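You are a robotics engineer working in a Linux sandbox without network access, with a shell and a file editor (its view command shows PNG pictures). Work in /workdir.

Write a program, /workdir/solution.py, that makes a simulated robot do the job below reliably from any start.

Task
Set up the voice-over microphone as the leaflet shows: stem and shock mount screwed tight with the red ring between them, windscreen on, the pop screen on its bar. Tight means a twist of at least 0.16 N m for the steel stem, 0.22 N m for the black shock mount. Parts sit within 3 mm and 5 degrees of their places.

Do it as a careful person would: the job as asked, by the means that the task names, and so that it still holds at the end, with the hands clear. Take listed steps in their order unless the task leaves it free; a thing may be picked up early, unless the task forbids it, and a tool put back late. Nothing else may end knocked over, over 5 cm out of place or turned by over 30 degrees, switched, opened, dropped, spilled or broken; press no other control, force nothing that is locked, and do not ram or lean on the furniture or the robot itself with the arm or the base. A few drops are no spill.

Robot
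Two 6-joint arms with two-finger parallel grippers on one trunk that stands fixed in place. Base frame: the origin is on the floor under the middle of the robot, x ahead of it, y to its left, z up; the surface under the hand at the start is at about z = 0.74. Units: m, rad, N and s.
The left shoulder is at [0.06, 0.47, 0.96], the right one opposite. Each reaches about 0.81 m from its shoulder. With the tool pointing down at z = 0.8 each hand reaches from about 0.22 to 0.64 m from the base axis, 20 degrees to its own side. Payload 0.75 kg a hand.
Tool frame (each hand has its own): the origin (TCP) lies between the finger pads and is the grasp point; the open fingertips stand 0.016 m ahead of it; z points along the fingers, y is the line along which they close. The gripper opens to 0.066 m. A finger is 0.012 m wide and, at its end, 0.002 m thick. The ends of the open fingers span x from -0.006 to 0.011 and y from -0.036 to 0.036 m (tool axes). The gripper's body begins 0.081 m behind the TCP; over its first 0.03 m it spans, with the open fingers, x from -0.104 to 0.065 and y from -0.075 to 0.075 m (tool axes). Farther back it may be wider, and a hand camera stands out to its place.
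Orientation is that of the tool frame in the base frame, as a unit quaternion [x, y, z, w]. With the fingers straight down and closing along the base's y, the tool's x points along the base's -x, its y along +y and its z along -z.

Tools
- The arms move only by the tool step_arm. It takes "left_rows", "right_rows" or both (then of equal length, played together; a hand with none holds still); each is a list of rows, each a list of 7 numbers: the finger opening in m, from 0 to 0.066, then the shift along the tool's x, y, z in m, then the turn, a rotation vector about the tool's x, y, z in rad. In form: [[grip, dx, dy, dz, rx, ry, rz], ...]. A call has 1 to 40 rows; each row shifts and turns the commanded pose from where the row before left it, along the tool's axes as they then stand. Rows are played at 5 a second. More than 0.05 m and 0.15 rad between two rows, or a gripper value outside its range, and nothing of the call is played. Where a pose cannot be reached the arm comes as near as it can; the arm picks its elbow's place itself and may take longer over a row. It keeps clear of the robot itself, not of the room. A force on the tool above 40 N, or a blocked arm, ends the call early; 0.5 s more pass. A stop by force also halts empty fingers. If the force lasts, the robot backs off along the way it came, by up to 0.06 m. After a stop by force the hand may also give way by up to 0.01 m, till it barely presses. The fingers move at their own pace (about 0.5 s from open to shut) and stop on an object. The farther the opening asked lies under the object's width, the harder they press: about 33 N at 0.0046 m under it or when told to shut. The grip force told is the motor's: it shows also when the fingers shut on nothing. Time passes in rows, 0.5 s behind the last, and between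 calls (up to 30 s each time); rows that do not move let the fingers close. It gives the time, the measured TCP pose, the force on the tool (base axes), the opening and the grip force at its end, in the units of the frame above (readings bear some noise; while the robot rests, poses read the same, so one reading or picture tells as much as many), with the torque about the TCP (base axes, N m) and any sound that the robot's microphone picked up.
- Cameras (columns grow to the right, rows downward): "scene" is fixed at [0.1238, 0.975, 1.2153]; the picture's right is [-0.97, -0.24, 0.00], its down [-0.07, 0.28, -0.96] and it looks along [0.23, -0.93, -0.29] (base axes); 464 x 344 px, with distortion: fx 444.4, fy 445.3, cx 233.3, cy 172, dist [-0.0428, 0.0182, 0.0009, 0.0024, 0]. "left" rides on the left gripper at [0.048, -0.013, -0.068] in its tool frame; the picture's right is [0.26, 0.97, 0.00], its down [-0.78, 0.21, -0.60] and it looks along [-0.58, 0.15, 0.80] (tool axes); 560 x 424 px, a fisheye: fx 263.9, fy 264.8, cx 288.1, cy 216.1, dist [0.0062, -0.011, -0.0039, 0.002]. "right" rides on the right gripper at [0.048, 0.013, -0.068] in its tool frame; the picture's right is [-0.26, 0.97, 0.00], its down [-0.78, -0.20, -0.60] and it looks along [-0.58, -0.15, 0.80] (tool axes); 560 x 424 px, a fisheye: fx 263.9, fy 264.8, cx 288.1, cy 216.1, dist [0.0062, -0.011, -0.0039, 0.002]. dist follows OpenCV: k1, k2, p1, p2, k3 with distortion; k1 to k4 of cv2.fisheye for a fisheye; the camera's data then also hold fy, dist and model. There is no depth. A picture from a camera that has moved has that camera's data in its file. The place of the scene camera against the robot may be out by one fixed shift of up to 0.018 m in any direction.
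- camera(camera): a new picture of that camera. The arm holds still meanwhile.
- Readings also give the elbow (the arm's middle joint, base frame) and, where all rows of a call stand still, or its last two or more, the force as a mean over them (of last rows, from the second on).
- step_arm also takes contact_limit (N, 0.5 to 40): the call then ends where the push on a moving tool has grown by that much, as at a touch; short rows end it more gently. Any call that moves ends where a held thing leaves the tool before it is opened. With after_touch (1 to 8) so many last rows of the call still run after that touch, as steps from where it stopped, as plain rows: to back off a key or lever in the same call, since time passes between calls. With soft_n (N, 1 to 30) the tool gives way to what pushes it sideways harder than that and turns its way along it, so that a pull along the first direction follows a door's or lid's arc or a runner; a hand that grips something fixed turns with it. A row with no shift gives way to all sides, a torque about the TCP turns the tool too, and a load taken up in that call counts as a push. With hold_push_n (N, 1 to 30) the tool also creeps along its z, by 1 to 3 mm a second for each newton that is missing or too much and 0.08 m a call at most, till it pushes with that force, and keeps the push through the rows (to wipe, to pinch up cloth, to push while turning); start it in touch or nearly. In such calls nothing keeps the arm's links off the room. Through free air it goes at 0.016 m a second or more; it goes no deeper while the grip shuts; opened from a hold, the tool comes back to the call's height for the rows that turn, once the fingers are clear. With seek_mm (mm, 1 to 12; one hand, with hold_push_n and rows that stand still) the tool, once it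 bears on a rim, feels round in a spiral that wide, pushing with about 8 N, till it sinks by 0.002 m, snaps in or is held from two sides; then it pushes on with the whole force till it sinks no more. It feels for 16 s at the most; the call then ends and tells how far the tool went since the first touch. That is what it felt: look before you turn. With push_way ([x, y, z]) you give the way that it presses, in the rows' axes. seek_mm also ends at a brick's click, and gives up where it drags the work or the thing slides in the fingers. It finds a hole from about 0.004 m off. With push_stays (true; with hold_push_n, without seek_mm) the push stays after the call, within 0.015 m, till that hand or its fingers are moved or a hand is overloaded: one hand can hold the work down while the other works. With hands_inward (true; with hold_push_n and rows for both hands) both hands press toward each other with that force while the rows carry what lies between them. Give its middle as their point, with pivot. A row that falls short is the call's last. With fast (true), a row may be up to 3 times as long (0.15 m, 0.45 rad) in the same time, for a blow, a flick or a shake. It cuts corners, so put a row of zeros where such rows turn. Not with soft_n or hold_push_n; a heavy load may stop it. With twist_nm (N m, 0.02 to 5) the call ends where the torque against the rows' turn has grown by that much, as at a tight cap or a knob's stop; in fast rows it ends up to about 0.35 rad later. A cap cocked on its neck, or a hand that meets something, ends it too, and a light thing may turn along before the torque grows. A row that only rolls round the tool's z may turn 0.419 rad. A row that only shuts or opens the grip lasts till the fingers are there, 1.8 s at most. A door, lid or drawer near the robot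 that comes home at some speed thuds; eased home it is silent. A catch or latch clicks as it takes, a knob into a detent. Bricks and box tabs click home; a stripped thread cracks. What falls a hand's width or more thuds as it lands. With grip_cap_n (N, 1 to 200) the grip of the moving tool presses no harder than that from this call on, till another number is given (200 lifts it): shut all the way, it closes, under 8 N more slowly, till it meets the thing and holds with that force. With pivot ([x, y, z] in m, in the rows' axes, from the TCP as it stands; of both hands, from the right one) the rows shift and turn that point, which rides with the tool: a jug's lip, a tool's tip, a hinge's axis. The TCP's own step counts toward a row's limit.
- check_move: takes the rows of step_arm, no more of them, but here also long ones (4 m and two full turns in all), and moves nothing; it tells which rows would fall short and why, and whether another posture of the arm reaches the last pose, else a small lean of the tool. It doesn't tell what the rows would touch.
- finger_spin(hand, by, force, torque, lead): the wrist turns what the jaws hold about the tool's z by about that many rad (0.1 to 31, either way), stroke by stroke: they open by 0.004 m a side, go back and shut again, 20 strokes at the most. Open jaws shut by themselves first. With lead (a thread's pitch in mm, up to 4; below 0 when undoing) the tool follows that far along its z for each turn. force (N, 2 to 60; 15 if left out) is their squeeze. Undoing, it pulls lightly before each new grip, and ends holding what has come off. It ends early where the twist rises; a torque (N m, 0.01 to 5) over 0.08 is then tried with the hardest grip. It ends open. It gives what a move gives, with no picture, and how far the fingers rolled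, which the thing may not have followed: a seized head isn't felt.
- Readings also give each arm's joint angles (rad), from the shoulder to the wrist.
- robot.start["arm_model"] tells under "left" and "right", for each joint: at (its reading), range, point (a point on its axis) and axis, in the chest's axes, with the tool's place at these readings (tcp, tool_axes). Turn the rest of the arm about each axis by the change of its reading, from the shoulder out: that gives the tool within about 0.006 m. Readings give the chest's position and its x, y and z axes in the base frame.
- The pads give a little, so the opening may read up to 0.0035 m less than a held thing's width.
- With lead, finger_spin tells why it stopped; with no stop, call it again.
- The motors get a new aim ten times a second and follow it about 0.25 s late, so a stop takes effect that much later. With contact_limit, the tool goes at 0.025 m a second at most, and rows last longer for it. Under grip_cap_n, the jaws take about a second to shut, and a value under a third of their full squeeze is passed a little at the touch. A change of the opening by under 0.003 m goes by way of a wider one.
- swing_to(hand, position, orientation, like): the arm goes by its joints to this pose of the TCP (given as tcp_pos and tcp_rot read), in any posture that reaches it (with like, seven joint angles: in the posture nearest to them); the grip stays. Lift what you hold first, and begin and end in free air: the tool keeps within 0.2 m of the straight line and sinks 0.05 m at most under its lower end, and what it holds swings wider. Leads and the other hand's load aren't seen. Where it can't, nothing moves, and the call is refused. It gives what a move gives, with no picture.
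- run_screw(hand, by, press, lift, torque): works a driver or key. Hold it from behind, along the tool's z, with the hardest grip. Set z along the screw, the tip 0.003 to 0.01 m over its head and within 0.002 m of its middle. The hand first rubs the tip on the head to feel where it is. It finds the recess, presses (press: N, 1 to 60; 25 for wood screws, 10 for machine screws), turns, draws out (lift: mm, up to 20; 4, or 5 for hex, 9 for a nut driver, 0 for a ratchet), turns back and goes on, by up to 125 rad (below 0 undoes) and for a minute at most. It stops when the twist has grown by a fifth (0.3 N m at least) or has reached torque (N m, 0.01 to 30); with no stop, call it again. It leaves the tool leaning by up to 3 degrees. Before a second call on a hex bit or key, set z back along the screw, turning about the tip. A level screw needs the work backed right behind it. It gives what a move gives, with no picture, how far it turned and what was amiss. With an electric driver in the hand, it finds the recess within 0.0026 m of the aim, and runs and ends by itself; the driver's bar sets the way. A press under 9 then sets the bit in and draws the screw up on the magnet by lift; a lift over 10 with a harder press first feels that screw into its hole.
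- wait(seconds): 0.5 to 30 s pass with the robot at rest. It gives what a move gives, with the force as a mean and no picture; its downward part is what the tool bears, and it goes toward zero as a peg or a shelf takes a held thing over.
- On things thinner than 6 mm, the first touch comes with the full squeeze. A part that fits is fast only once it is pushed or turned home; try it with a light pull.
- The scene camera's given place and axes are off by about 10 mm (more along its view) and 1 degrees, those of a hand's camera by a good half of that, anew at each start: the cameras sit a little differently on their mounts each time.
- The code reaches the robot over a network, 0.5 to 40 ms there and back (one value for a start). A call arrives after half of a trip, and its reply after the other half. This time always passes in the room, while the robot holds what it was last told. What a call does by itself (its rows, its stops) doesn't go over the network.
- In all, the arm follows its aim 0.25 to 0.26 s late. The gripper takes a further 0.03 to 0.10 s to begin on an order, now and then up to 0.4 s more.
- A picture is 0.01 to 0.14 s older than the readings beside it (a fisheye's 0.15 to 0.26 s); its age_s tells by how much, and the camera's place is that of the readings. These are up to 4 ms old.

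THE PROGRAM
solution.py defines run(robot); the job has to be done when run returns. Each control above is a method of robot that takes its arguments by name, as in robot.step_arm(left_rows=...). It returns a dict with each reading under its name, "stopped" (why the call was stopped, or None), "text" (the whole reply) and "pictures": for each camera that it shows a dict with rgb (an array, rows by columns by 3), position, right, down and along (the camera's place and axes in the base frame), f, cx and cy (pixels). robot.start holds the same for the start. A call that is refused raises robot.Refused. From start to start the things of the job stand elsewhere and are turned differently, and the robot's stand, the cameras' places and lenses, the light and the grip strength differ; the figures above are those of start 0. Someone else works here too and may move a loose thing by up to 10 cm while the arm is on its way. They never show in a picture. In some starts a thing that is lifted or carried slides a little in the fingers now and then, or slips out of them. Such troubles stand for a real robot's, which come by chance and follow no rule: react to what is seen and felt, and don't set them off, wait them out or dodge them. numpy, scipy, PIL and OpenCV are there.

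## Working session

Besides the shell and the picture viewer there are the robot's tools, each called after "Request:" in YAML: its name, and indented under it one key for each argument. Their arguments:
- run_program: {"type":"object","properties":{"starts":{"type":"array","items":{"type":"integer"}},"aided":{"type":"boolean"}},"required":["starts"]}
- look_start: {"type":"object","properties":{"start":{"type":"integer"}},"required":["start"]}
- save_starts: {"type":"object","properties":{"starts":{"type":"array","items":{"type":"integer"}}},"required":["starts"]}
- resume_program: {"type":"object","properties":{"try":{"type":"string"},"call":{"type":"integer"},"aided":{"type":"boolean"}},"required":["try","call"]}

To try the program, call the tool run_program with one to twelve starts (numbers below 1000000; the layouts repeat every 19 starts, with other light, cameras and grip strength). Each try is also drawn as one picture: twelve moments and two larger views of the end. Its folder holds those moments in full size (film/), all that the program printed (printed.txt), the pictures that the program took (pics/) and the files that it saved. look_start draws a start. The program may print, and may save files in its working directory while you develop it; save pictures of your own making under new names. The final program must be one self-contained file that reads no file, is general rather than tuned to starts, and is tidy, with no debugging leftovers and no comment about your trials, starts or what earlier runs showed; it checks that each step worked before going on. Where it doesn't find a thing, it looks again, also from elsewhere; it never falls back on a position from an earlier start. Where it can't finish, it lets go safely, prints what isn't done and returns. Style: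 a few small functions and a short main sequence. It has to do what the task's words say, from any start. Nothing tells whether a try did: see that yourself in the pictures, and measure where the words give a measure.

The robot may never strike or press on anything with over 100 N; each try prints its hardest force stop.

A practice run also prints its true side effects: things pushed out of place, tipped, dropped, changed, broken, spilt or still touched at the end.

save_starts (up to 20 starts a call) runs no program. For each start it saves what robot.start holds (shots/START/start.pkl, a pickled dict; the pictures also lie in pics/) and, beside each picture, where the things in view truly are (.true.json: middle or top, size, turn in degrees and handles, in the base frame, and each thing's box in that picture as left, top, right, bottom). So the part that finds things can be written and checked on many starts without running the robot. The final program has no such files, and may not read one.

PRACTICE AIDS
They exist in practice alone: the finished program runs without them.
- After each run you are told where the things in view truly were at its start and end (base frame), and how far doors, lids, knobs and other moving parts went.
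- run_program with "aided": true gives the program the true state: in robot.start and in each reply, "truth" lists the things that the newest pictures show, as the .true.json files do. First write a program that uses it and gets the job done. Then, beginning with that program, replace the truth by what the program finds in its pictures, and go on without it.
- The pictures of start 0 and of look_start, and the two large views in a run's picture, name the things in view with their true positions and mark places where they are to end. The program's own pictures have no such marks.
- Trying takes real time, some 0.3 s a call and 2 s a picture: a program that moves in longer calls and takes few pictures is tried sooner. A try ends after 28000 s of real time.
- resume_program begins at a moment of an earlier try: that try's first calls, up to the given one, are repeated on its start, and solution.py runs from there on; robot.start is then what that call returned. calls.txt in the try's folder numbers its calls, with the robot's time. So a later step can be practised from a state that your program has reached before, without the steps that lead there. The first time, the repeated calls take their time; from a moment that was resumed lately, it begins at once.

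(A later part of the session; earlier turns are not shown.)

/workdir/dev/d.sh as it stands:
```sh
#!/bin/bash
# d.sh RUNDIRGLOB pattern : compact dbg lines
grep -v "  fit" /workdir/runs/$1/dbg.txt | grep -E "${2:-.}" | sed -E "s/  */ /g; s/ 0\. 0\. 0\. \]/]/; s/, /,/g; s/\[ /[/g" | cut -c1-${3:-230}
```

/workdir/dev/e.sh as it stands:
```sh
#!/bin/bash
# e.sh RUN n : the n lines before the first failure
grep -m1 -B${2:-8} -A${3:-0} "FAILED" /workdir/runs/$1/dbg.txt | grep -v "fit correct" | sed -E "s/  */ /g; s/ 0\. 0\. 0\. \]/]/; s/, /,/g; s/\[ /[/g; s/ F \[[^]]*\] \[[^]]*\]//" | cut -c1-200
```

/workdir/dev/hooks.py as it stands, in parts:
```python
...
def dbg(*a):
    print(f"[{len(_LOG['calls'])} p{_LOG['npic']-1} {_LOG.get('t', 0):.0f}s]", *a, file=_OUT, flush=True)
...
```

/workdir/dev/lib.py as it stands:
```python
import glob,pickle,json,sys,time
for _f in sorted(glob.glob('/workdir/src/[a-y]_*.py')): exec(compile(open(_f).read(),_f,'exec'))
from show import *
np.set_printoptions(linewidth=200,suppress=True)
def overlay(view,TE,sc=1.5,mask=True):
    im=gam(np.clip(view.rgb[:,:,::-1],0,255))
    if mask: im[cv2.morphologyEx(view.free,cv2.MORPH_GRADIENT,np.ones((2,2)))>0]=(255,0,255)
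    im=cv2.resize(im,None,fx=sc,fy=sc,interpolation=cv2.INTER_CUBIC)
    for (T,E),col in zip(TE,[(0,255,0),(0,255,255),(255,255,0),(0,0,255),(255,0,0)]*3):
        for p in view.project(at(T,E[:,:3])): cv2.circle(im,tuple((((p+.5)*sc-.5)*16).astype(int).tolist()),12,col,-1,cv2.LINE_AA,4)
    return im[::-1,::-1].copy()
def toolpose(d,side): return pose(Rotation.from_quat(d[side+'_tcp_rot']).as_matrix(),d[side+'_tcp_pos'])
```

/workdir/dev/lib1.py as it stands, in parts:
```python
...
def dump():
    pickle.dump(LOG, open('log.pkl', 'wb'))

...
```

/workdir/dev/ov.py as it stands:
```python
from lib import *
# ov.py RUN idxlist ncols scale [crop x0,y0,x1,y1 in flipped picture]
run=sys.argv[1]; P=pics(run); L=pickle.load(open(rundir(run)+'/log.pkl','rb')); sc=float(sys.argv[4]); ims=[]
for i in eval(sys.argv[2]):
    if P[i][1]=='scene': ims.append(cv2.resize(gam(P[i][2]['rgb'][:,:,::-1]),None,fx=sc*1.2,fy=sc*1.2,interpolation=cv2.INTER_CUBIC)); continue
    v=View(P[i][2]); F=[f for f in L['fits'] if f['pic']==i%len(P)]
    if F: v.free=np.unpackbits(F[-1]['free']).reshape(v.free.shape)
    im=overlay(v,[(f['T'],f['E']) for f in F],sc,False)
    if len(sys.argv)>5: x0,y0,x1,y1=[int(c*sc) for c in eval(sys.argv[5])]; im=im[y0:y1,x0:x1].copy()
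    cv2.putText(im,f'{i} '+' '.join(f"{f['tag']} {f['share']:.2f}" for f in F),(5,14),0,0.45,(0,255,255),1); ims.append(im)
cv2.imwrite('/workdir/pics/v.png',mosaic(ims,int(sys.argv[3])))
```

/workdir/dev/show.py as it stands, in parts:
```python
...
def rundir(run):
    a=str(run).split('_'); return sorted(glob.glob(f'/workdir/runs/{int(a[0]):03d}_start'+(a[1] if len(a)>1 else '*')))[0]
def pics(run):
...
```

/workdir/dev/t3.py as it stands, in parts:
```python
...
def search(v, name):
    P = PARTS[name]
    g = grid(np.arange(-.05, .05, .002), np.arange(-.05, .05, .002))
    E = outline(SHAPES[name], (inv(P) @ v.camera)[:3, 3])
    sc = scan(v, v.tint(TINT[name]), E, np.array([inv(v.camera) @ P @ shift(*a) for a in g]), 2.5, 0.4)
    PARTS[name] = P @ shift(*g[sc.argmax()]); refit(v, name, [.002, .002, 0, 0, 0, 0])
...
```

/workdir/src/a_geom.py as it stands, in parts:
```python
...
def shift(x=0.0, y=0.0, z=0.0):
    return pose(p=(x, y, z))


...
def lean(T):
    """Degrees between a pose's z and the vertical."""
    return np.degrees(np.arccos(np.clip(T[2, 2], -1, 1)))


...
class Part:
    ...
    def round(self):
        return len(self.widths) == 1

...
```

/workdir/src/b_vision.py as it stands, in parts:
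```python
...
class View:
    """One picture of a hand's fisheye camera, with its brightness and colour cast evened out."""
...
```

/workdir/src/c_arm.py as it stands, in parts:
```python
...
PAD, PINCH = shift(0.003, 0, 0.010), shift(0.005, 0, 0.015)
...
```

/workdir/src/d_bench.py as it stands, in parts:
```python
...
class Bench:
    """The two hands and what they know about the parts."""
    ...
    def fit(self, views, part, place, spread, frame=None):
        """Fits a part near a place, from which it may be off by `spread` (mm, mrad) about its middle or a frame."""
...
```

```bash
cd /workdir; cp -r src keep/src25; cat dev/sum.py; for s in 200 214 237 208; do echo == $s; grep -E "\] ((bar|pop screen) (over|fed|gap)|FAILED)" runs/025_start$s/dbg.txt | sed -E "s/  */ /g; s/ 0\. 0\. 0\. \]/]/; s/, /,/g; s/\[ /[/g; s/ F \[[^]]*\] \[[^]]*\]//; s/\('hold.*//" | cut -c1-200; done; dev/e.sh 025_start208 12
```

```text
import sys,re,glob,numpy as np
from show import rundir
for run in sys.argv[1:]:
  for d in ([rundir(run)] if '_' in run else sorted(glob.glob(f'/workdir/runs/{int(run):03d}_*'))):
    out=[]; cur=None; last={}; low=[]
    for l in open(d+'/dbg.txt'):
        if m:=re.search(r"plan ([a-z ]+) ([\d.]+) (\w+) (.*)",l): cur=dict(n=m[1][:4],c=m[2],h=m[3][0],p=m[4].replace(' ',''),o=0,s=0,x=''); out.append(cur)
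        if cur and ' over ' in l: cur['o']+=1
        if cur and ' slide ' in l: cur['s']+=1
        if m:=re.search(r"p(\d+) .*fit (\S+.*) share ([\d.]+) n (\d+)",l):
            if int(m[4])>0 and float(m[3])<.66: low.append(f"p{m[1]}{m[2].split(':')[1][:4] or 'cal'}{m[3]}")
        if m:=re.search(r"\] ([a-z ]+) (shut|lifted|over|fed) .*'hold', (\[.*\])",l):
            h=np.array(eval(m[3]))
            if m[2]!='shut' and (abs(h-last[m[1]])[:3]>3).any(): cur['x']+=f" {m[2]}{(h-last[m[1]]).round().astype(int).tolist()}".replace(', ',',')
            last[m[1]]=h
        if ('FAILED' in l or '<<' in l or 'Traceback' in l):
            if cur: cur['x']+=' !'+l.strip()[:110]
            else: low.append(l.strip()[:110])
    print(d.split('/')[-1],' | '.join(f"{c['n']} {c['h']}{c['p']}{c['c']} {c['o']}/{c['s']}{c['x']}" for c in out),'\n    low:',' '.join(dict.fromkeys(low))[:300])
== 200
[779 p112 884s] bar over [-44.08 -0.57 44.69 -0.65 -2.44 0.49] w 0.0112 33.0 [([-47,1],-91.0,3,[44,194])] 
[797 p114 903s] bar fed [-40.82 -0.22 4.85 -0.71 -0.31 0.4 ] w 0.0112 32.6 [([-41,1],-91.0,1,[6,156])] 
[806 p116 911s] bar gap [-42.38 0.06 6.12 -0.23 -0.01 -0.53] w 0.0294 0.0 [([-42,1],-91.0,0,[6,156])] 
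[838 p126 961s] pop screen over [-39.06 -0.53 182.75 0.37 0.16 -0.17] w 0.0147 33.2 [([-38,1],-91.0,1,[181,296])] 
[856 p128 979s] pop screen fed [-41.25 1.89 138.74 1.08 -0.16 -0.36] w 0.0147 33.2 [([-40,2],-91.0,1,[137,253])] 
[864 p130 986s] pop screen gap [-37.6 -0.23 138.05 -1.29 1.51 -0.59] w 0.0386 0.1 [([-32,0],-91.0,5,[137,252])] 
[864 p130 986s] FAILED the pop screen is not seen on its seat
[914 p143 1061s] pop screen over [-43.03 0.51 180.09 0.76 -0.27 0.4 ] w 0.0149 32.5 [([-42,1],-91.0,1,[178,295])] 
[934 p145 1081s] pop screen fed [-40.64 0.97 138.48 0.65 -0.46 -0.29] w 0.0149 32.9 [([-41,2],-91.0,1,[137,253])] 
[942 p147 1088s] pop screen gap [-42.78 -0.28 138.38 0.23 -0.03 -0.45] w 0.0392 0.3 [([-43,1],-91.0,0,[138,252])] 
== 214
[767 p117 930s] bar over [-44.41 -2.34 48.38 -0.63 0.42 0.21] w 0.0112 33.0 [([-44,-2],-90.0,1,[49,199])] 
[785 p119 948s] bar fed [-40.84 0.32 5.17 0.06 -0.31 0.43] w 0.0112 32.9 [([-42,-1],-89.0,0,[6,156])] 
[793 p121 955s] bar gap [-41.65 0.05 6.31 -0.07 -0.59 -0.21] w 0.0293 0.0 [([-42,-1],-90.0,0,[6,156])] 
[824 p131 1005s] pop screen over [-41.47 4.68 171.85 3.42 -0.38 0.3 ] w 0.015 33.0 [([-42,1],-89.0,4,[168,288])] 
[842 p133 1023s] pop screen fed [-39.83 0.86 138.63 0.62 -0.19 -0.55] w 0.015 33.3 [([-40,0],-90.0,1,[137,253])] 
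[853 p135 1033s] pop screen gap [-42.47 -0.25 138.29 0.19 -0.09 0.01] w 0.0387 0.0 [([-42,0],-90.0,0,[138,252])] 
== 237
[722 p108 851s] bar over [-43.7 -1.1 48.96 -0.27 0.59 0.43] w 0.0115 32.6 [([-42,-1],-89.0,1,[50,200])] 
[741 p110 870s] bar fed [-41.99 0.6 5.6 -0.3 0.95 0.43] w 0.0115 32.9 [([-41,1],-89.0,1,[6,156])] 
[749 p112 878s] bar gap [-42.21 0.4 5.26 -0.12 0.09 -0.8 ] w 0.029 0.1 [([-42,0],-89.0,0,[6,156])] 
[778 p121 924s] pop screen over [-44.09 1.57 180.72 -0.16 -0. 0.05] w 0.0154 32.8 [([-44,4],-89.0,1,[180,295])] 
[794 p123 940s] pop screen fed [-40.18 2.35 138.17 0.63 0.01 -0.68] w 0.0154 32.8 [([-40,3],-90.0,0,[138,252])] 
[804 p125 949s] pop screen gap [-42.75 -0.02 138.37 0.46 0.04 0.3 ] w 0.0391 0.0 [([-43,0],-90.0,0,[138,252])] 
== 208
[787 p111 907s] FAILED the windscreen is no longer where it was
[890 p137 1046s] bar over [-46.08 -1.75 49.37 -0.3 0.5 0.08] w 0.0109 33.1 [([-46,-1],-90.0,1,[50,200])] 
[908 p139 1066s] bar fed [-42.11 0.22 5.35 -0.33 1.78 0.42] w 0.0109 33.1 [([-40,1],-91.0,2,[6,156])] 
[917 p141 1074s] bar gap [-42.21 0.68 5.41 -0.02 -0.23 -0.45] w 0.0292 0.0 [([-42,1],-91.0,0,[6,156])] 
[940 p148 1113s] pop screen over [-42.63 2.31 177.11 1.49 -0.09 -0.03] w 0.0148 33.3 [([-43,2],-91.0,2,[174,292])] 
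[961 p150 1135s] pop screen fed [-40.98 1.91 138.64 0.76 -0.03 -0.13] w 0.0148 33.2 [([-41,2],-91.0,2,[137,253])] 
[970 p152 1143s] pop screen gap [-42.54 -0.55 138.55 0.34 -0.12 0.04] w 0.0387 0.0 [([-42,1],-91.0,0,[138,252])] 
[783 p110 896s] fit fit:microphone share 0.89 n 182 s 93 m 1.37 |u| 1.3 d [0.1 -0.1 0.9 15.8 -18.2 0.2]
[783 p110 896s] microphone gap [31.29 0.94 112.92 0.91 -1.04 0.01] w 0.0521 0.0 [([30,-1],-106.0,0,[112,242])] 
[783 p110 896s] plan windscreen 2.42 right [40,45,40]
[783 p110 896s] travel left 0.68 [1.12 212.92 220.33] [-167.55 477.72 331.99] [-167.55 477.72 331.99]
[784 p110 901s] travel right 0.89 [19.92 -13.93 277.74] [45.08 -215.11 277.74] [45.08 -215.11 97.74]
[787 p111 907s] fit fit:windscreen share 0.15 n 111 s 7 m 0.21 |u| 1.9 d [7.4 -1.1 -0. 0. 0. 0.4]
[787 p111 907s] FAILED the windscreen is no longer where it was
```

```bash
cd /workdir; dev/d.sh 025_start208 "found windscreen|windscreen at"; dev/e.sh 025_start200 22 | cut -c1-170;  dev/d.sh 025_start200 "found pop|pop screen (at|shut|lifted)" | sed -E "s/ F \[[^]]*\] \[[^]]*\]//"; cd dev; python3 ov.py 25_200 "[111,112,125,126,129,130]" 2 1.5
```

```text
[41 p11 60s] found windscreen [50.4 -195.62 0. 0. 0. -0.26] [([50,-195],-90.0,0,[0,58])]
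[811 p117 948s] found windscreen [13.85 -161.25 0. 0. 0. -0.13] [([11,-161],-88.0,0,[0,58])]
[823 p121 964s] windscreen at [13.83 -161.38 -0.01 0. 0. 44.84] F [-7.4,-3.0,4.3] [-0.04,0.14,0.19] w 0.0661 0.0 [([11,-161],-88.0,0,[0,58])] 
[850 p126 974s] feed [0.87 1.01 1.16] [2.4,0.7,5.4]
[851 p126 976s] feed [1.98 0.75 0.97] [5.1,1.4,7.4]
[852 p126 977s] feed [1.48 1.51 0.72] [5.6,1.6,7.8]
[856 p128 979s] fit fit:pop screen share 0.90 n 145 s 71 m 1.36 |u| 0.7 d [-0. 0. 0.1 -2.2 -1.9 0.6]
[856 p128 979s] fit fit:pop screen share 0.92 n 146 s 73 m 1.39 |u| 0.3 d [-0.1 -0. 0.7 -2.3 -6.6 -0.3]
[856 p128 979s] fit fit:pop screen share 0.92 n 146 s 74 m 1.39 |u| 0.2 d [-0.1 -0. 0.7 -2.9 -4.4 -0.8]
[856 p128 979s] fit fit:pop screen share 0.92 n 147 s 72 m 1.38 |u| 2.2 d [-5.6 -0. -3.7 -2.7 -5. -0.6]
[856 p128 979s] fit fit:pop screen share 0.51 n 170 s 44 m 0.76 |u| 1.6 d [-3.5 0. -3.1 2.3 -22.2 1. ]
[856 p128 979s] fit fit:pop screen share 0.35 n 210 s 27 m 0.47 |u| 2.2 d [1.7 -0.1 -0.7 9.7 -136.5 -2.2]
[856 p128 979s] fit fit:pop screen share 0.34 n 229 s 28 m 0.46 |u| 3.3 d [-1.2 -0.8 1. 16.1 79.7 -20.9]
[856 p128 979s] pop screen fed [-41.25 1.89 138.74 1.08 -0.16 -0.36] w 0.0147 33.2 [([-40,2],-91.0,1,[137,253])] ('hold',[23.9,0.0,25.2,97.5,-98.0,-45.7])
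[857 p128 980s] home [-0. 0.1 -0.3] [0.3 -0. -0.2]
[864 p130 986s] fit fit:pop screen share 0.54 n 303 s 64 m 0.75 |u| 3.5 d [5.9 1. 0. -22.5 26.4 -10.2]
[864 p130 986s] pop screen gap [-37.6 -0.23 138.05 -1.29 1.51 -0.59] w 0.0386 0.1 [([-32,0],-91.0,5,[137,252])] 
[864 p130 986s] FAILED the pop screen is not seen on its seat
[41 p11 61s] found pop screen [-59.97 -185.38 0. 0. 0. 0.08] [([-60,-185],-90.0,0,[0,114])]
[826 p122 945s] pop screen at [-57.97 -186.24 0.37 0. 0. 0.8 ] w 0.0391 0.1 [([-60,-185],-90.0,0,[0,114])] 
[829 p123 947s] pop screen shut [-57.94 -186.15 0.45 0.16 0.23 0.99] w 0.0154 33.4 [([-60,-185],-90.0,0,[0,114])] ('hold',[19.0,0.2,22.0,97.4,-97.7,-45.0])
[832 p124 950s] pop screen lifted [-59.45 -187.62 32.68 -0.17 -0.03 1.1 ] w 0.0148 33.2 [([-62,-186],-90.0,1,[31,146])] ('hold',[23.9,0.0,24.8,97.4,-98.0,-46.0])
[893 p136 1036s] found pop screen [-37.85 -0.18 138.21 -0.1 3.41 -2.09] [([-34,0],-93.0,3,[137,252])]
[902 p139 1047s] pop screen at [-37.75 -0.84 138.23 -0.09 3.41 -2.48] w 0.0391 0.1 [([-34,0],-93.0,3,[137,252])] 
[905 p140 1049s] pop screen shut [-37.56 -1.17 138.5 -1.35 3.34 -2.01] w 0.0154 33.1 [([-33,1],-93.0,3,[138,252])] ('hold',[22.9,0.3,18.0,89.6,-89.5,-52.6])
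[908 p141 1052s] pop screen lifted [-38.39 -0.99 175.08 -1.03 2.49 -2.32] w 0.0149 32.5 [([-35,1],-93.0,2,[174,289])] ('hold',[25.8,0.1,20.2,90.3,-90.1,-53.0])
```

View /workdir/pics/v.png

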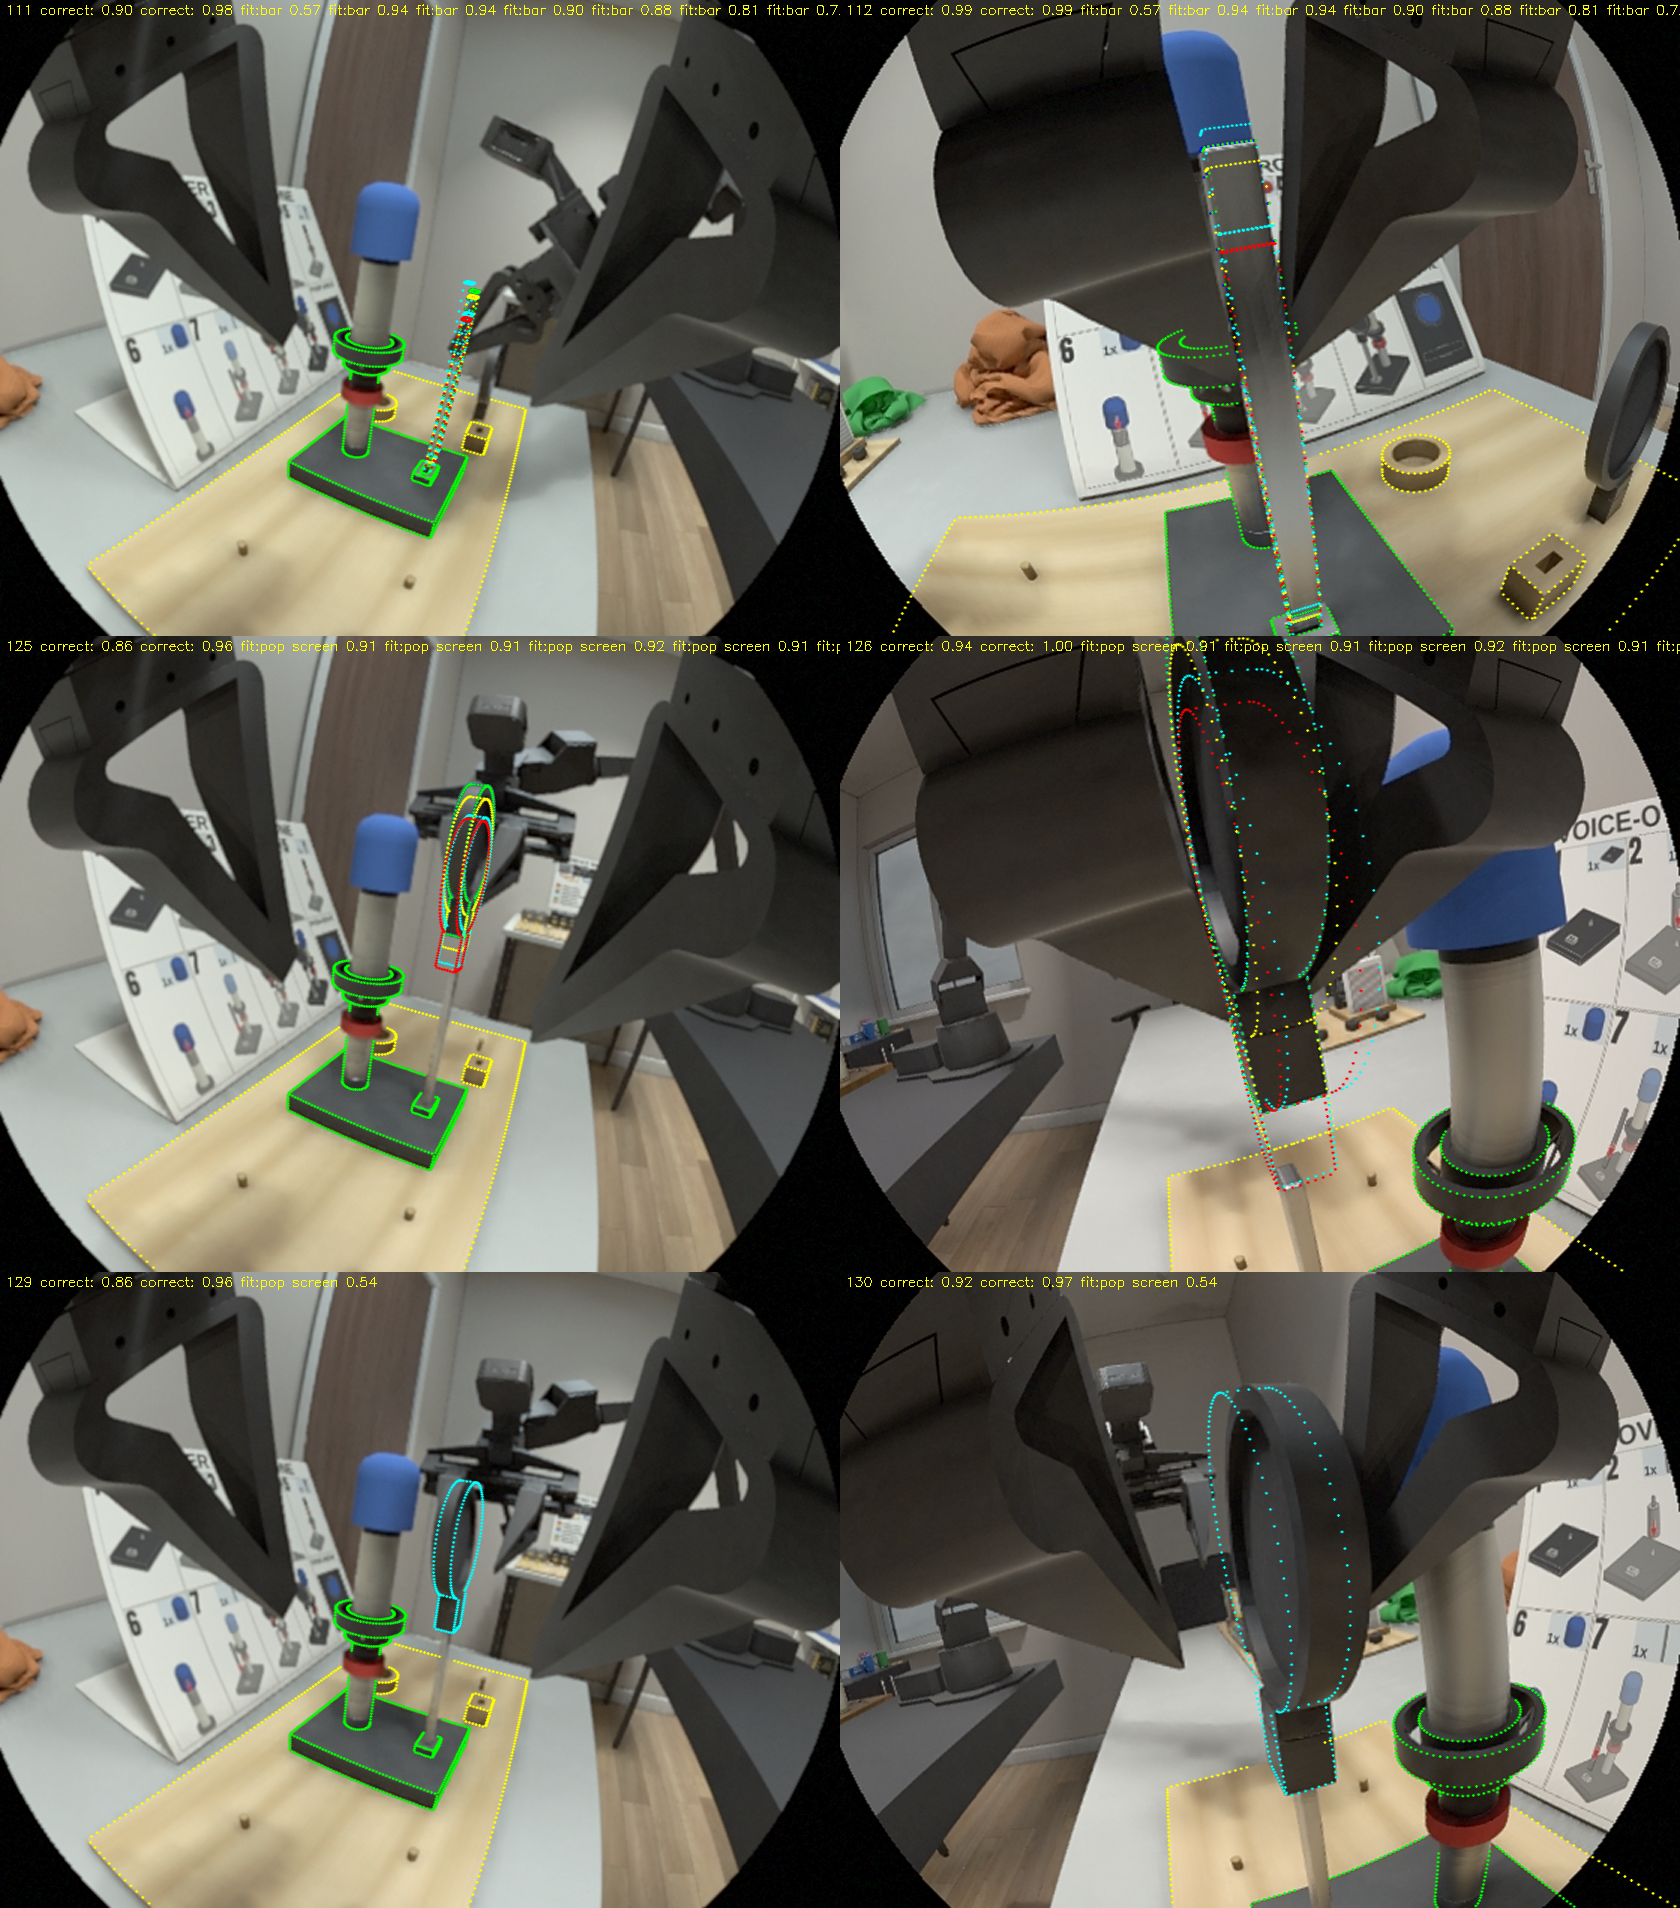

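```bash
cd /workdir/dev; cat > hold4.py <<'E'
from lib import *
import lib
lib.dbg=lambda *a: None; lib.mm=lambda T:T
r=type('R',(),{})(); r.start=pickle.load(open('../shots/1/start.pkl','rb'))
def load(run):
    P=pics(run)
    for c in pickle.load(open(rundir(run)+'/log.pkl','rb'))['cases']:
        B=Bench(r); V=[]
        for i,cam,free in c['views']:
            v=View(P[i][2]); v.free=np.unpackbits(free).reshape(v.free.shape); v.camera=cam; V.append(v)
        for p,pl in zip(B.parts,c['places']): p.place=pl
        yield c,B,V,[p for p in B.parts if p.name==c['name']][0]
def job(run):
    out=[]
    for c,B,V,part in load(run):
        t=c['truth'][0]; tc=np.r_[t[0],np.mean(t[3])]
        for fake in (0,0.011,0.02) if len(V)>1 else (0,):
            g=shift(z=fake)@c['tool']@c['hold']; slid=[3, 0.4, 3, 12, 70, 12]
            trials=[(0,s) for s in ([0.3, 0.3, 0.3, 4, 7, 4], slid, [8, 0.5, 8, 30, 250, 30])]+[(z,slid) for z in (-7,-14,-21,-28) if len(V)>1]
            F=[B.fit(V,part,shift(z=z/1e3)@g,s,c['tool']@PINCH) for z,s in trials]
            out.append((run,c['views'][-1][0],c['name'],fake,len(V),[(f.share,f.score,f.count,f.merit,(f.place@part.middle)[:3,3]*1e3-tc,lean(f.place)-t[2]) for f in F]))
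    return out
if __name__=='__main__':
    from multiprocessing import Pool
    with Pool(2) as p: R=sum(p.map(job,sys.argv[1:],1),[])
    pickle.dump(R,open('hold4.pkl','wb'))
E
cat > hold5.py <<'E'
import pickle,numpy as np
R=pickle.load(open('hold4.pkl','rb'))
def pick(F,better):
    b=F[0]
    for f in F[1:]:
        if f[0]>.6 and better(f,b): b=f
    return b
for tag,better in (('score+5',lambda f,b:f[1]>b[1]+5),('m.3',lambda f,b:f[1]-.3*f[2]>b[1]-.3*b[2]+4),('merit',lambda f,b:f[3]>b[3]+.07),('both',lambda f,b:f[3]>b[3]+.02 and f[1]>b[1]+5)):
    print(tag)
    for nv,fake in ((1,0),(2,0),(2,.011),(2,.02)):
        E=[(r[0][3:],r[1],r[2][:3],pick(r[5],better)) for r in R if r[3]==fake and r[4]==nv]
        bad=[f"{a}p{b}{c}{d[4].round().astype(int).tolist()}{d[5]:.0f}".replace(', ',',') for a,b,c,d in E if np.linalg.norm(d[4])>(4.5 if nv==1 else 2.7) or abs(d[5])>2.2]
        print('  ',nv,fake,len(E),'rms',np.sqrt(np.mean([np.minimum(abs(d[4]),5)**2 for *_,d in E],0)).round(1),len(bad),' '.join(bad[:9]))
E
time python3 hold4.py 25_200 25_214 25_237 25_208; python3 hold5.py
```

```text
score+5
   1 0 58 rms [1.7 1.3 1. ] 5 200p109bar[5,-2,1]0 200p110bar[4,-2,5]3 208p70sho[-1,12,2]-0 208p71sho[1,7,1]-0 208p146pop[3,-1,1]-3
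   2 0 60 rms [0.7 0.8 0.7] 1 208p73sho[2,1,2]2
   2 0.011 60 rms [0.7 1.  1.6] 8 214p92mic[0,-1,17]-1 214p96mic[0,0,13]-1 237p20ste[1,0,10]0 237p87mic[0,0,13]-1 237p121pop[0,-3,1]-0 208p73sho[2,1,2]2 208p108mic[0,1,13]-1 208p150pop[0,4,0]4
   2 0.02 60 rms [0.7 0.8 1.6] 9 200p64sho[-1,0,3]6 214p92mic[-1,-1,17]-1 214p96mic[0,0,17]-1 214p119bar[-1,1,-2]3 237p20ste[1,1,11]2 237p87mic[0,1,17]-1 237p121pop[0,-3,1]-0 208p73sho[2,1,2]2 208p108mic[1,1,21]-1
m.3
   1 0 58 rms [1.7 1.5 1. ] 6 200p109bar[5,-2,1]0 200p110bar[4,-2,5]3 200p123pop[2,-5,1]4 208p70sho[-1,12,2]-0 208p71sho[1,7,1]-0 208p146pop[3,-1,1]-3
   2 0 60 rms [0.7 0.8 0.7] 2 237p121pop[0,-3,1]-0 208p73sho[2,1,2]2
   2 0.011 60 rms [0.7 1.  1.1] 6 214p119bar[-1,1,-2]3 237p20ste[1,0,10]0 237p121pop[0,-3,1]-0 208p73sho[2,1,2]2 208p108mic[0,1,13]-1 208p150pop[0,4,0]4
   2 0.02 60 rms [0.7 0.8 1.1] 5 214p119bar[0,1,-2]3 237p20ste[1,-1,10]0 237p121pop[0,-3,1]-0 208p73sho[2,1,2]2 208p108mic[1,1,21]-1
merit
   1 0 58 rms [1.7 1.5 1.1] 7 200p109bar[6,-2,3]2 200p110bar[4,-2,5]3 200p123pop[2,-5,1]4 200p124pop[2,-4,1]2 208p70sho[-1,12,2]-0 208p71sho[1,7,1]-0 208p146pop[3,-1,1]-3
   2 0 60 rms [0.7 0.8 0.7] 2 214p119bar[0,1,-2]3 208p73sho[2,1,2]2
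   2 0.011 60 rms [0.7 0.9 0.7] 3 214p119bar[-1,1,-2]3 237p121pop[0,-3,1]-0 208p73sho[2,1,2]2
   2 0.02 60 rms [0.8 0.9 0.7] 4 214p119bar[0,1,-2]3 237p121pop[0,-3,1]-0 208p22ste[3,2,-1]1 208p73sho[2,1,2]2
both
   1 0 58 rms [1.7 1.3 1. ] 5 200p109bar[5,-2,1]0 200p110bar[4,-2,5]3 208p70sho[-1,12,2]-0 208p71sho[1,7,1]-0 208p146pop[3,-1,1]-3
   2 0 60 rms [0.7 0.8 0.7] 1 208p73sho[2,1,2]2
   2 0.011 60 rms [0.7 1.  1.6] 8 214p92mic[0,-1,17]-1 214p96mic[0,0,13]-1 237p20ste[1,0,10]0 237p87mic[0,0,13]-1 237p121pop[0,-3,1]-0 208p73sho[2,1,2]2 208p108mic[0,1,13]-1 208p150pop[0,4,0]4
   2 0.02 60 rms [0.7 0.9 1.6] 8 214p92mic[-1,-1,17]-1 214p96mic[0,0,17]-1 214p119bar[-1,1,-2]3 237p20ste[1,1,11]2 237p87mic[0,1,17]-1 237p121pop[0,-3,1]-0 208p73sho[2,1,2]2 208p108mic[1,1,21]-1
real	0m31.669s
user	0m58.161s
sys	0m1.029s
```

```bash
cd /workdir/dev; ./d.sh 025_start208 "shock mount (at|shut|lifted|over|fed)|plan shock|found shock" | sed -E "s/ F \[[^]]*\] \[[^]]*\]//" | head -8; grep -B22 "shock mount at" ../runs/025_start208/dbg.txt | grep -v "fit correct" | cut -c1-150; python3 ov.py 25_208 "[69,70,71,73]" 2 1.4
```

```text
[41 p11 60s] found shock mount [44.63 150.44 0. 0. 0. 0.04] [([45,150],-90.0,0,[0,42])]
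[457 p66 524s] plan shock mount 2.6 left [50,-60,50]
[467 p69 540s] shock mount at [44.14 150.86 0.24 0. 0. -14.96] w 0.066 0.1 [([45,150],-90.0,0,[0,42])] 
[470 p70 543s] shock mount shut [45.05 161.44 1.67 0.29 0.42 -14.64] w 0.0538 33.0 [([46,149],-89.0,1,[0,42])] ('hold',[27.0,-0.2,13.9,-65.3,-115.5,30.0])
[473 p71 546s] shock mount lifted [46.03 157.35 40.87 0.56 0.21 -16.4 ] w 0.0538 33.0 [([45,150],-89.0,1,[39,82])] ('hold',[26.9,-0.1,13.9,-65.3,-115.6,30.1])
[479 p73 557s] shock mount over [32.4 -7.11 126.07 1.66 1.46 -0.49] w 0.0538 32.9 [([31,-9],-73.0,0,[124,166])] ('hold',[27.2,-0.3,14.7,-64.5,-113.9,31.0])
[487 p75 565s] shock mount fed [29.28 0.67 96.75 0.99 1.09 0.88] w 0.0538 33.1 [([30,-1],-72.0,0,[96,138])] ('hold',[28.3,-0.4,12.5,-63.6,-112.0,31.6])
[457 p66 524s]   fit fit:ring share 0.97 n 190 s 110 m 1.52 |u| 0.3 d [-0.1 -0.3  0.2  4.4  3.6 -0. ]
[457 p66 524s] ring gap [29.89 -0.22 80.17  0.25  0.21 -0.  ] F [10.9, -12.2, -4.2] [-0.24, -0.15, 0.03] w 0.0582 0.2 [([29, -1], -69.0, 0, [80, 92])]
[457 p66 524s] plan shock mount 2.6 left [50, -60, 50]
[457 p66 524s] travel right 0.69 [   0.43 -209.34  222.58] [-154.22 -420.85  333.42] [-154.22 -420.85  333.42]
[458 p66 529s] travel left 0.36 [ 17.8   16.49 132.99] [ 40.76 164.86 110.44] [ 40.76 164.86  90.44]
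[461 p67 534s]   fit fit:shock mount share 0.88 n 268 s 113 m 1.29 |u| 0.8 d [-0.4 -0.3  0.2  0.   0.   0. ]
[464 p68 537s]   fit fit:shock mount share 0.85 n 286 s 94 m 1.17 |u| 0.6 d [-0.2 -0.   0.1  0.   0.  -0. ]
[465 p68 540s] home [ 0.5 -0.1  0.4] [ 0.2 -0.2 -0.2]
[467 p69 540s]   fit fit:shock mount share 0.86 n 105 s 30 m 1.12 |u| 0.7 d [ 0.1  0.7 -0.   0.   0.   0. ]
[467 p69 540s] shock mount at [ 44.14 150.86   0.24   0.     0.   -14.96] F [-8.0, 4.0, 4.1] [-0.02, 0.06, -0.24] w 0.066 0.1 [([45, 150], -90.0, 0, [
```

View /workdir/pics/v.png

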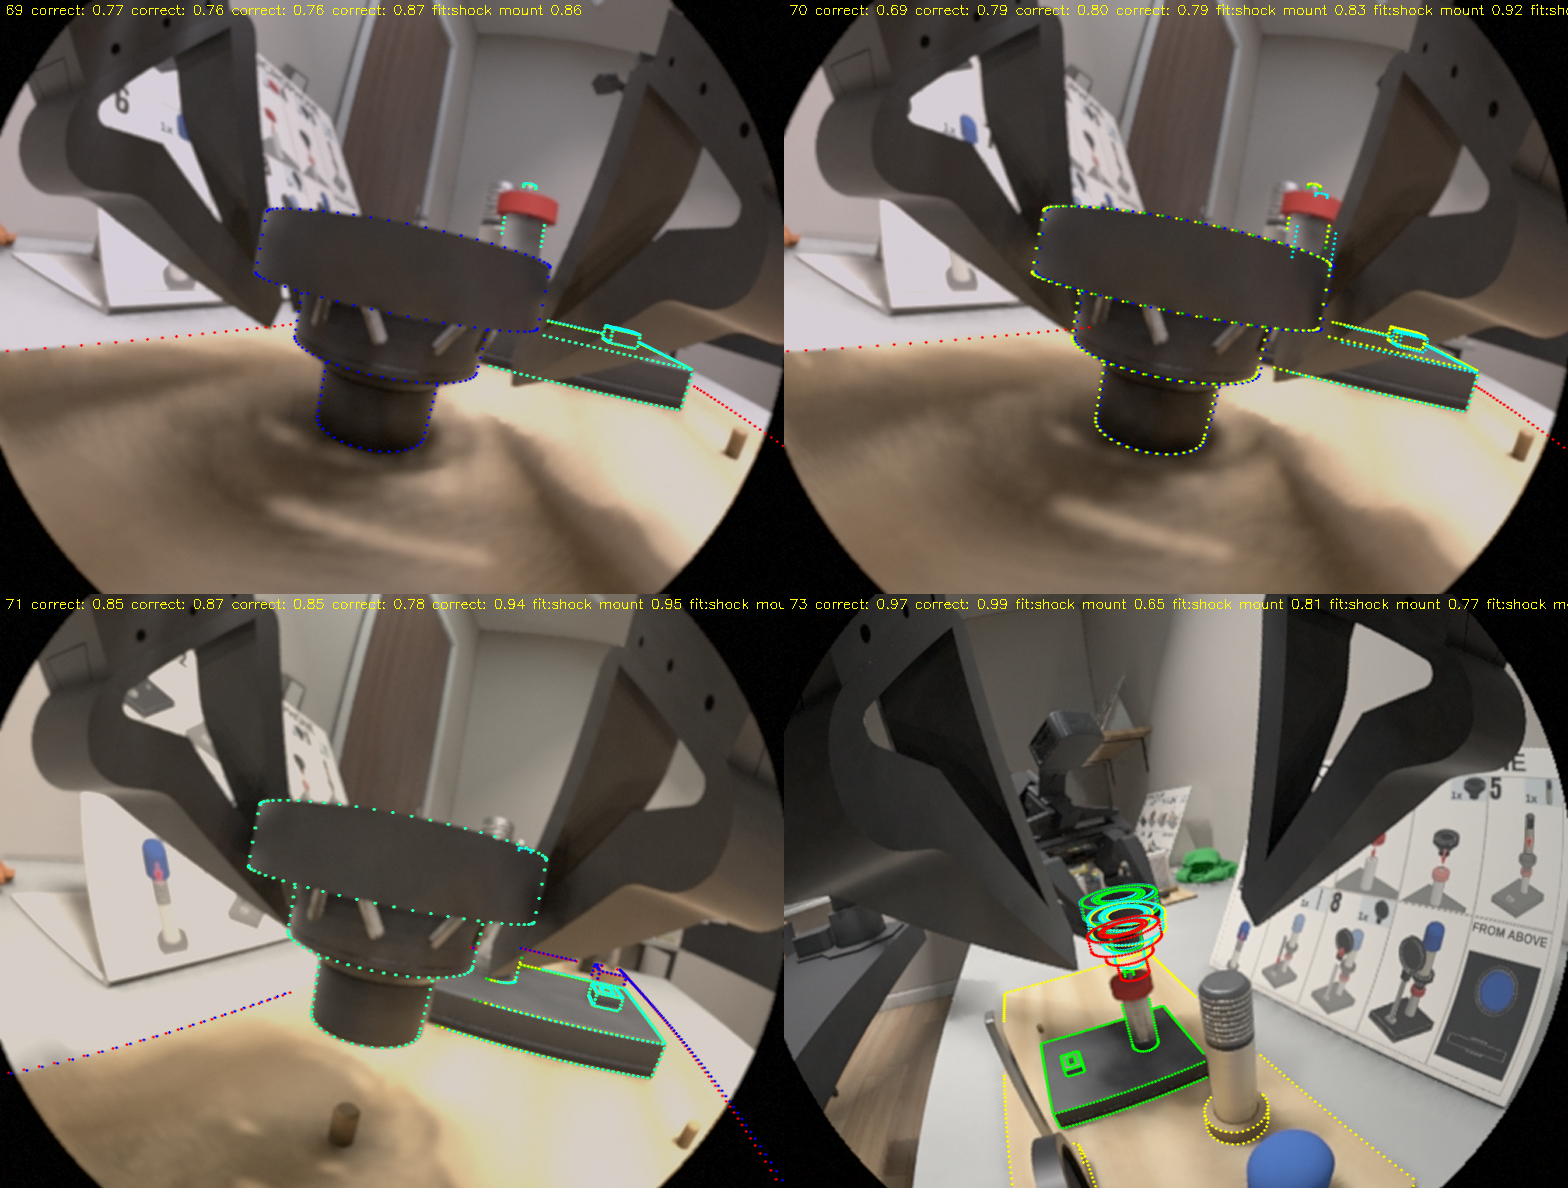

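```bash
cd /workdir/dev; cat > wide.py <<'E'
import glob,re,sys,numpy as np
for d in sorted(sum([glob.glob(f'../runs/{int(a):03d}_*') for a in sys.argv[1:]],[])):
    L=[m for l in open(d+'/dbg.txt') if (m:=re.search(r"p(\d+) .*fit correct: share ([\d.]+) n (\d+).* d \[(.*)\]",l))]
    i=0; out=[]
    while i<len(L):
        g=[]; best=None
        for k in range(3):
            if i>=len(L): break
            m=L[i]; i+=1; t=(float(m[2]),int(m[3]),np.linalg.norm(np.array(m[4].split(),float)[:3]),np.linalg.norm(np.array(m[4].split(),float)[3:])); g.append(t)
            if best is None or t[0]>best[0]+.1: best=t
            if best[0]>.85 or best[1]<60: break
        if best is not g[0] and best[0]>.7 and abs(best[1]-g[0][1])<.3*best[1]: out.append(f"p{m[1]} {g[0][0]}>{best[0]} n{best[1]} {best[2]:.0f}mm/{best[3]:.0f}")
    print(d[8:],' | '.join(out))
E
python3 wide.py 17 21 22 24 25
```

```text
017_start20 
017_start33 p7 0.72>1.0 n68 6mm/11
017_start35 
017_start40 
017_start43 p107 0.68>0.79 n78 3mm/3
017_start45 
021_start101 
022_start14 
022_start17 
022_start200 
022_start206 
022_start208 p41 0.79>0.91 n108 2mm/8 | p53 0.77>0.93 n232 5mm/5 | p53 0.76>0.87 n106 4mm/5
022_start213 
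022_start214 
022_start224 p91 0.85>1.0 n47 0mm/0
022_start228 p32 0.53>0.98 n121 3mm/29
022_start233 p36 0.74>0.96 n153 2mm/3 | p42 0.75>0.93 n139 2mm/4 | p47 0.8>0.92 n100 1mm/11 | p51 0.8>0.91 n192 6mm/27 | p51 0.78>0.96 n67 7mm/20
022_start236 
022_start237 
024_start200 p88 0.81>0.93 n149 1mm/24
024_start214 
024_start233 p36 0.77>0.99 n153 2mm/3 | p42 0.73>0.92 n139 2mm/4
024_start237 
025_start200 
025_start208 p55 0.75>0.94 n107 3mm/10 | p70 0.69>0.79 n72 1mm/3 | p71 0.78>0.94 n94 4mm/26 | p114 0.73>0.91 n195 4mm/4
025_start214 
025_start237 
```

```bash
cd /workdir/dev; cat > hold6.py <<'E'
from hold4 import *
def job(run):
    out=[]; first=None; prev=2
    for c,B,V,part in load(run):
        t=c['truth'][0]; tc=np.r_[t[0],np.mean(t[3])]
        if len(V)==1 and prev==2: first=c['hold']
        go=len(V)==2 and prev==1; prev=len(V)
        if not go: continue
        for fake in (0,0.011,0.02):
            g=shift(z=fake)@c['tool']@first; slid=eval(sys.argv[1])
            trials=[(0,s) for s in eval(sys.argv[2])]+[(z,slid) for z in (-7,-14,-21,-28)]
            F=[B.fit(V,part,shift(z=z/1e3)@g,s,c['tool']@PINCH) for z,s in trials]
            out.append((run,c['views'][-1][0],c['name'],fake,len(V),[(f.share,f.score,f.count,f.merit,(f.place@part.middle)[:3,3]*1e3-tc,lean(f.place)-t[2]) for f in F]))
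    return out
from multiprocessing import Pool
with Pool(2) as p: R=sum(p.map(job,sys.argv[3:],1),[])
pickle.dump(R,open('hold4.pkl','wb'))
E
sed -i 's/for nv,fake in ((1,0),/for nv,fake in (/' hold5.py
python3 hold6.py "[3,.4,3,12,70,12]" "[[.3,.3,.3,4,7,4],slid,[8,.5,8,30,250,30]]" 25_200 25_214 25_237 25_208; python3 hold5.py | grep -A3 merit;  python3 hold6.py "[3,1,3,12,70,12]" "[[1,1,1,8,15,8],slid,[8,1,8,30,250,12]]" 25_200 25_214 25_237 25_208; python3 hold5.py | grep -A3 merit; python3 hold6.py "[3,1,3,12,70,12]" "[slid,[8,1,8,30,250,12]]" 25_200 25_214 25_237 25_208; python3 hold5.py | grep -A3 merit
```

```text
merit
   2 0 29 rms [0.7 0.9 0.8] 2 237p121pop[0,-3,1]-1 208p73sho[2,1,2]2
   2 0.011 29 rms [0.7 0.9 0.8] 2 237p121pop[0,-3,1]-0 208p73sho[2,1,2]2
   2 0.02 29 rms [0.9 0.9 1.2] 4 200p112bar[-2,-2,43]-0 237p121pop[0,-3,1]-0 208p73sho[2,1,2]2 208p125win[-2,0,-1]4
merit
   2 0 29 rms [0.7 0.8 0.7] 1 208p73sho[2,1,2]2
   2 0.011 29 rms [0.7 0.9 0.8] 2 237p121pop[0,-3,1]-0 208p73sho[2,1,2]2
   2 0.02 29 rms [0.8 0.9 1.2] 3 200p112bar[-1,0,14]-0 237p121pop[0,-3,1]-0 208p73sho[2,1,2]2
merit
   2 0 29 rms [0.8 0.9 0.8] 2 237p121pop[0,-3,1]-0 208p73sho[2,1,2]2
   2 0.011 29 rms [0.7 0.9 0.8] 2 237p121pop[0,-3,1]-0 208p73sho[2,1,2]2
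   2 0.02 29 rms [0.8 0.9 1.2] 3 200p112bar[-1,0,14]-0 237p121pop[0,-3,1]-0 208p73sho[2,1,2]2
```

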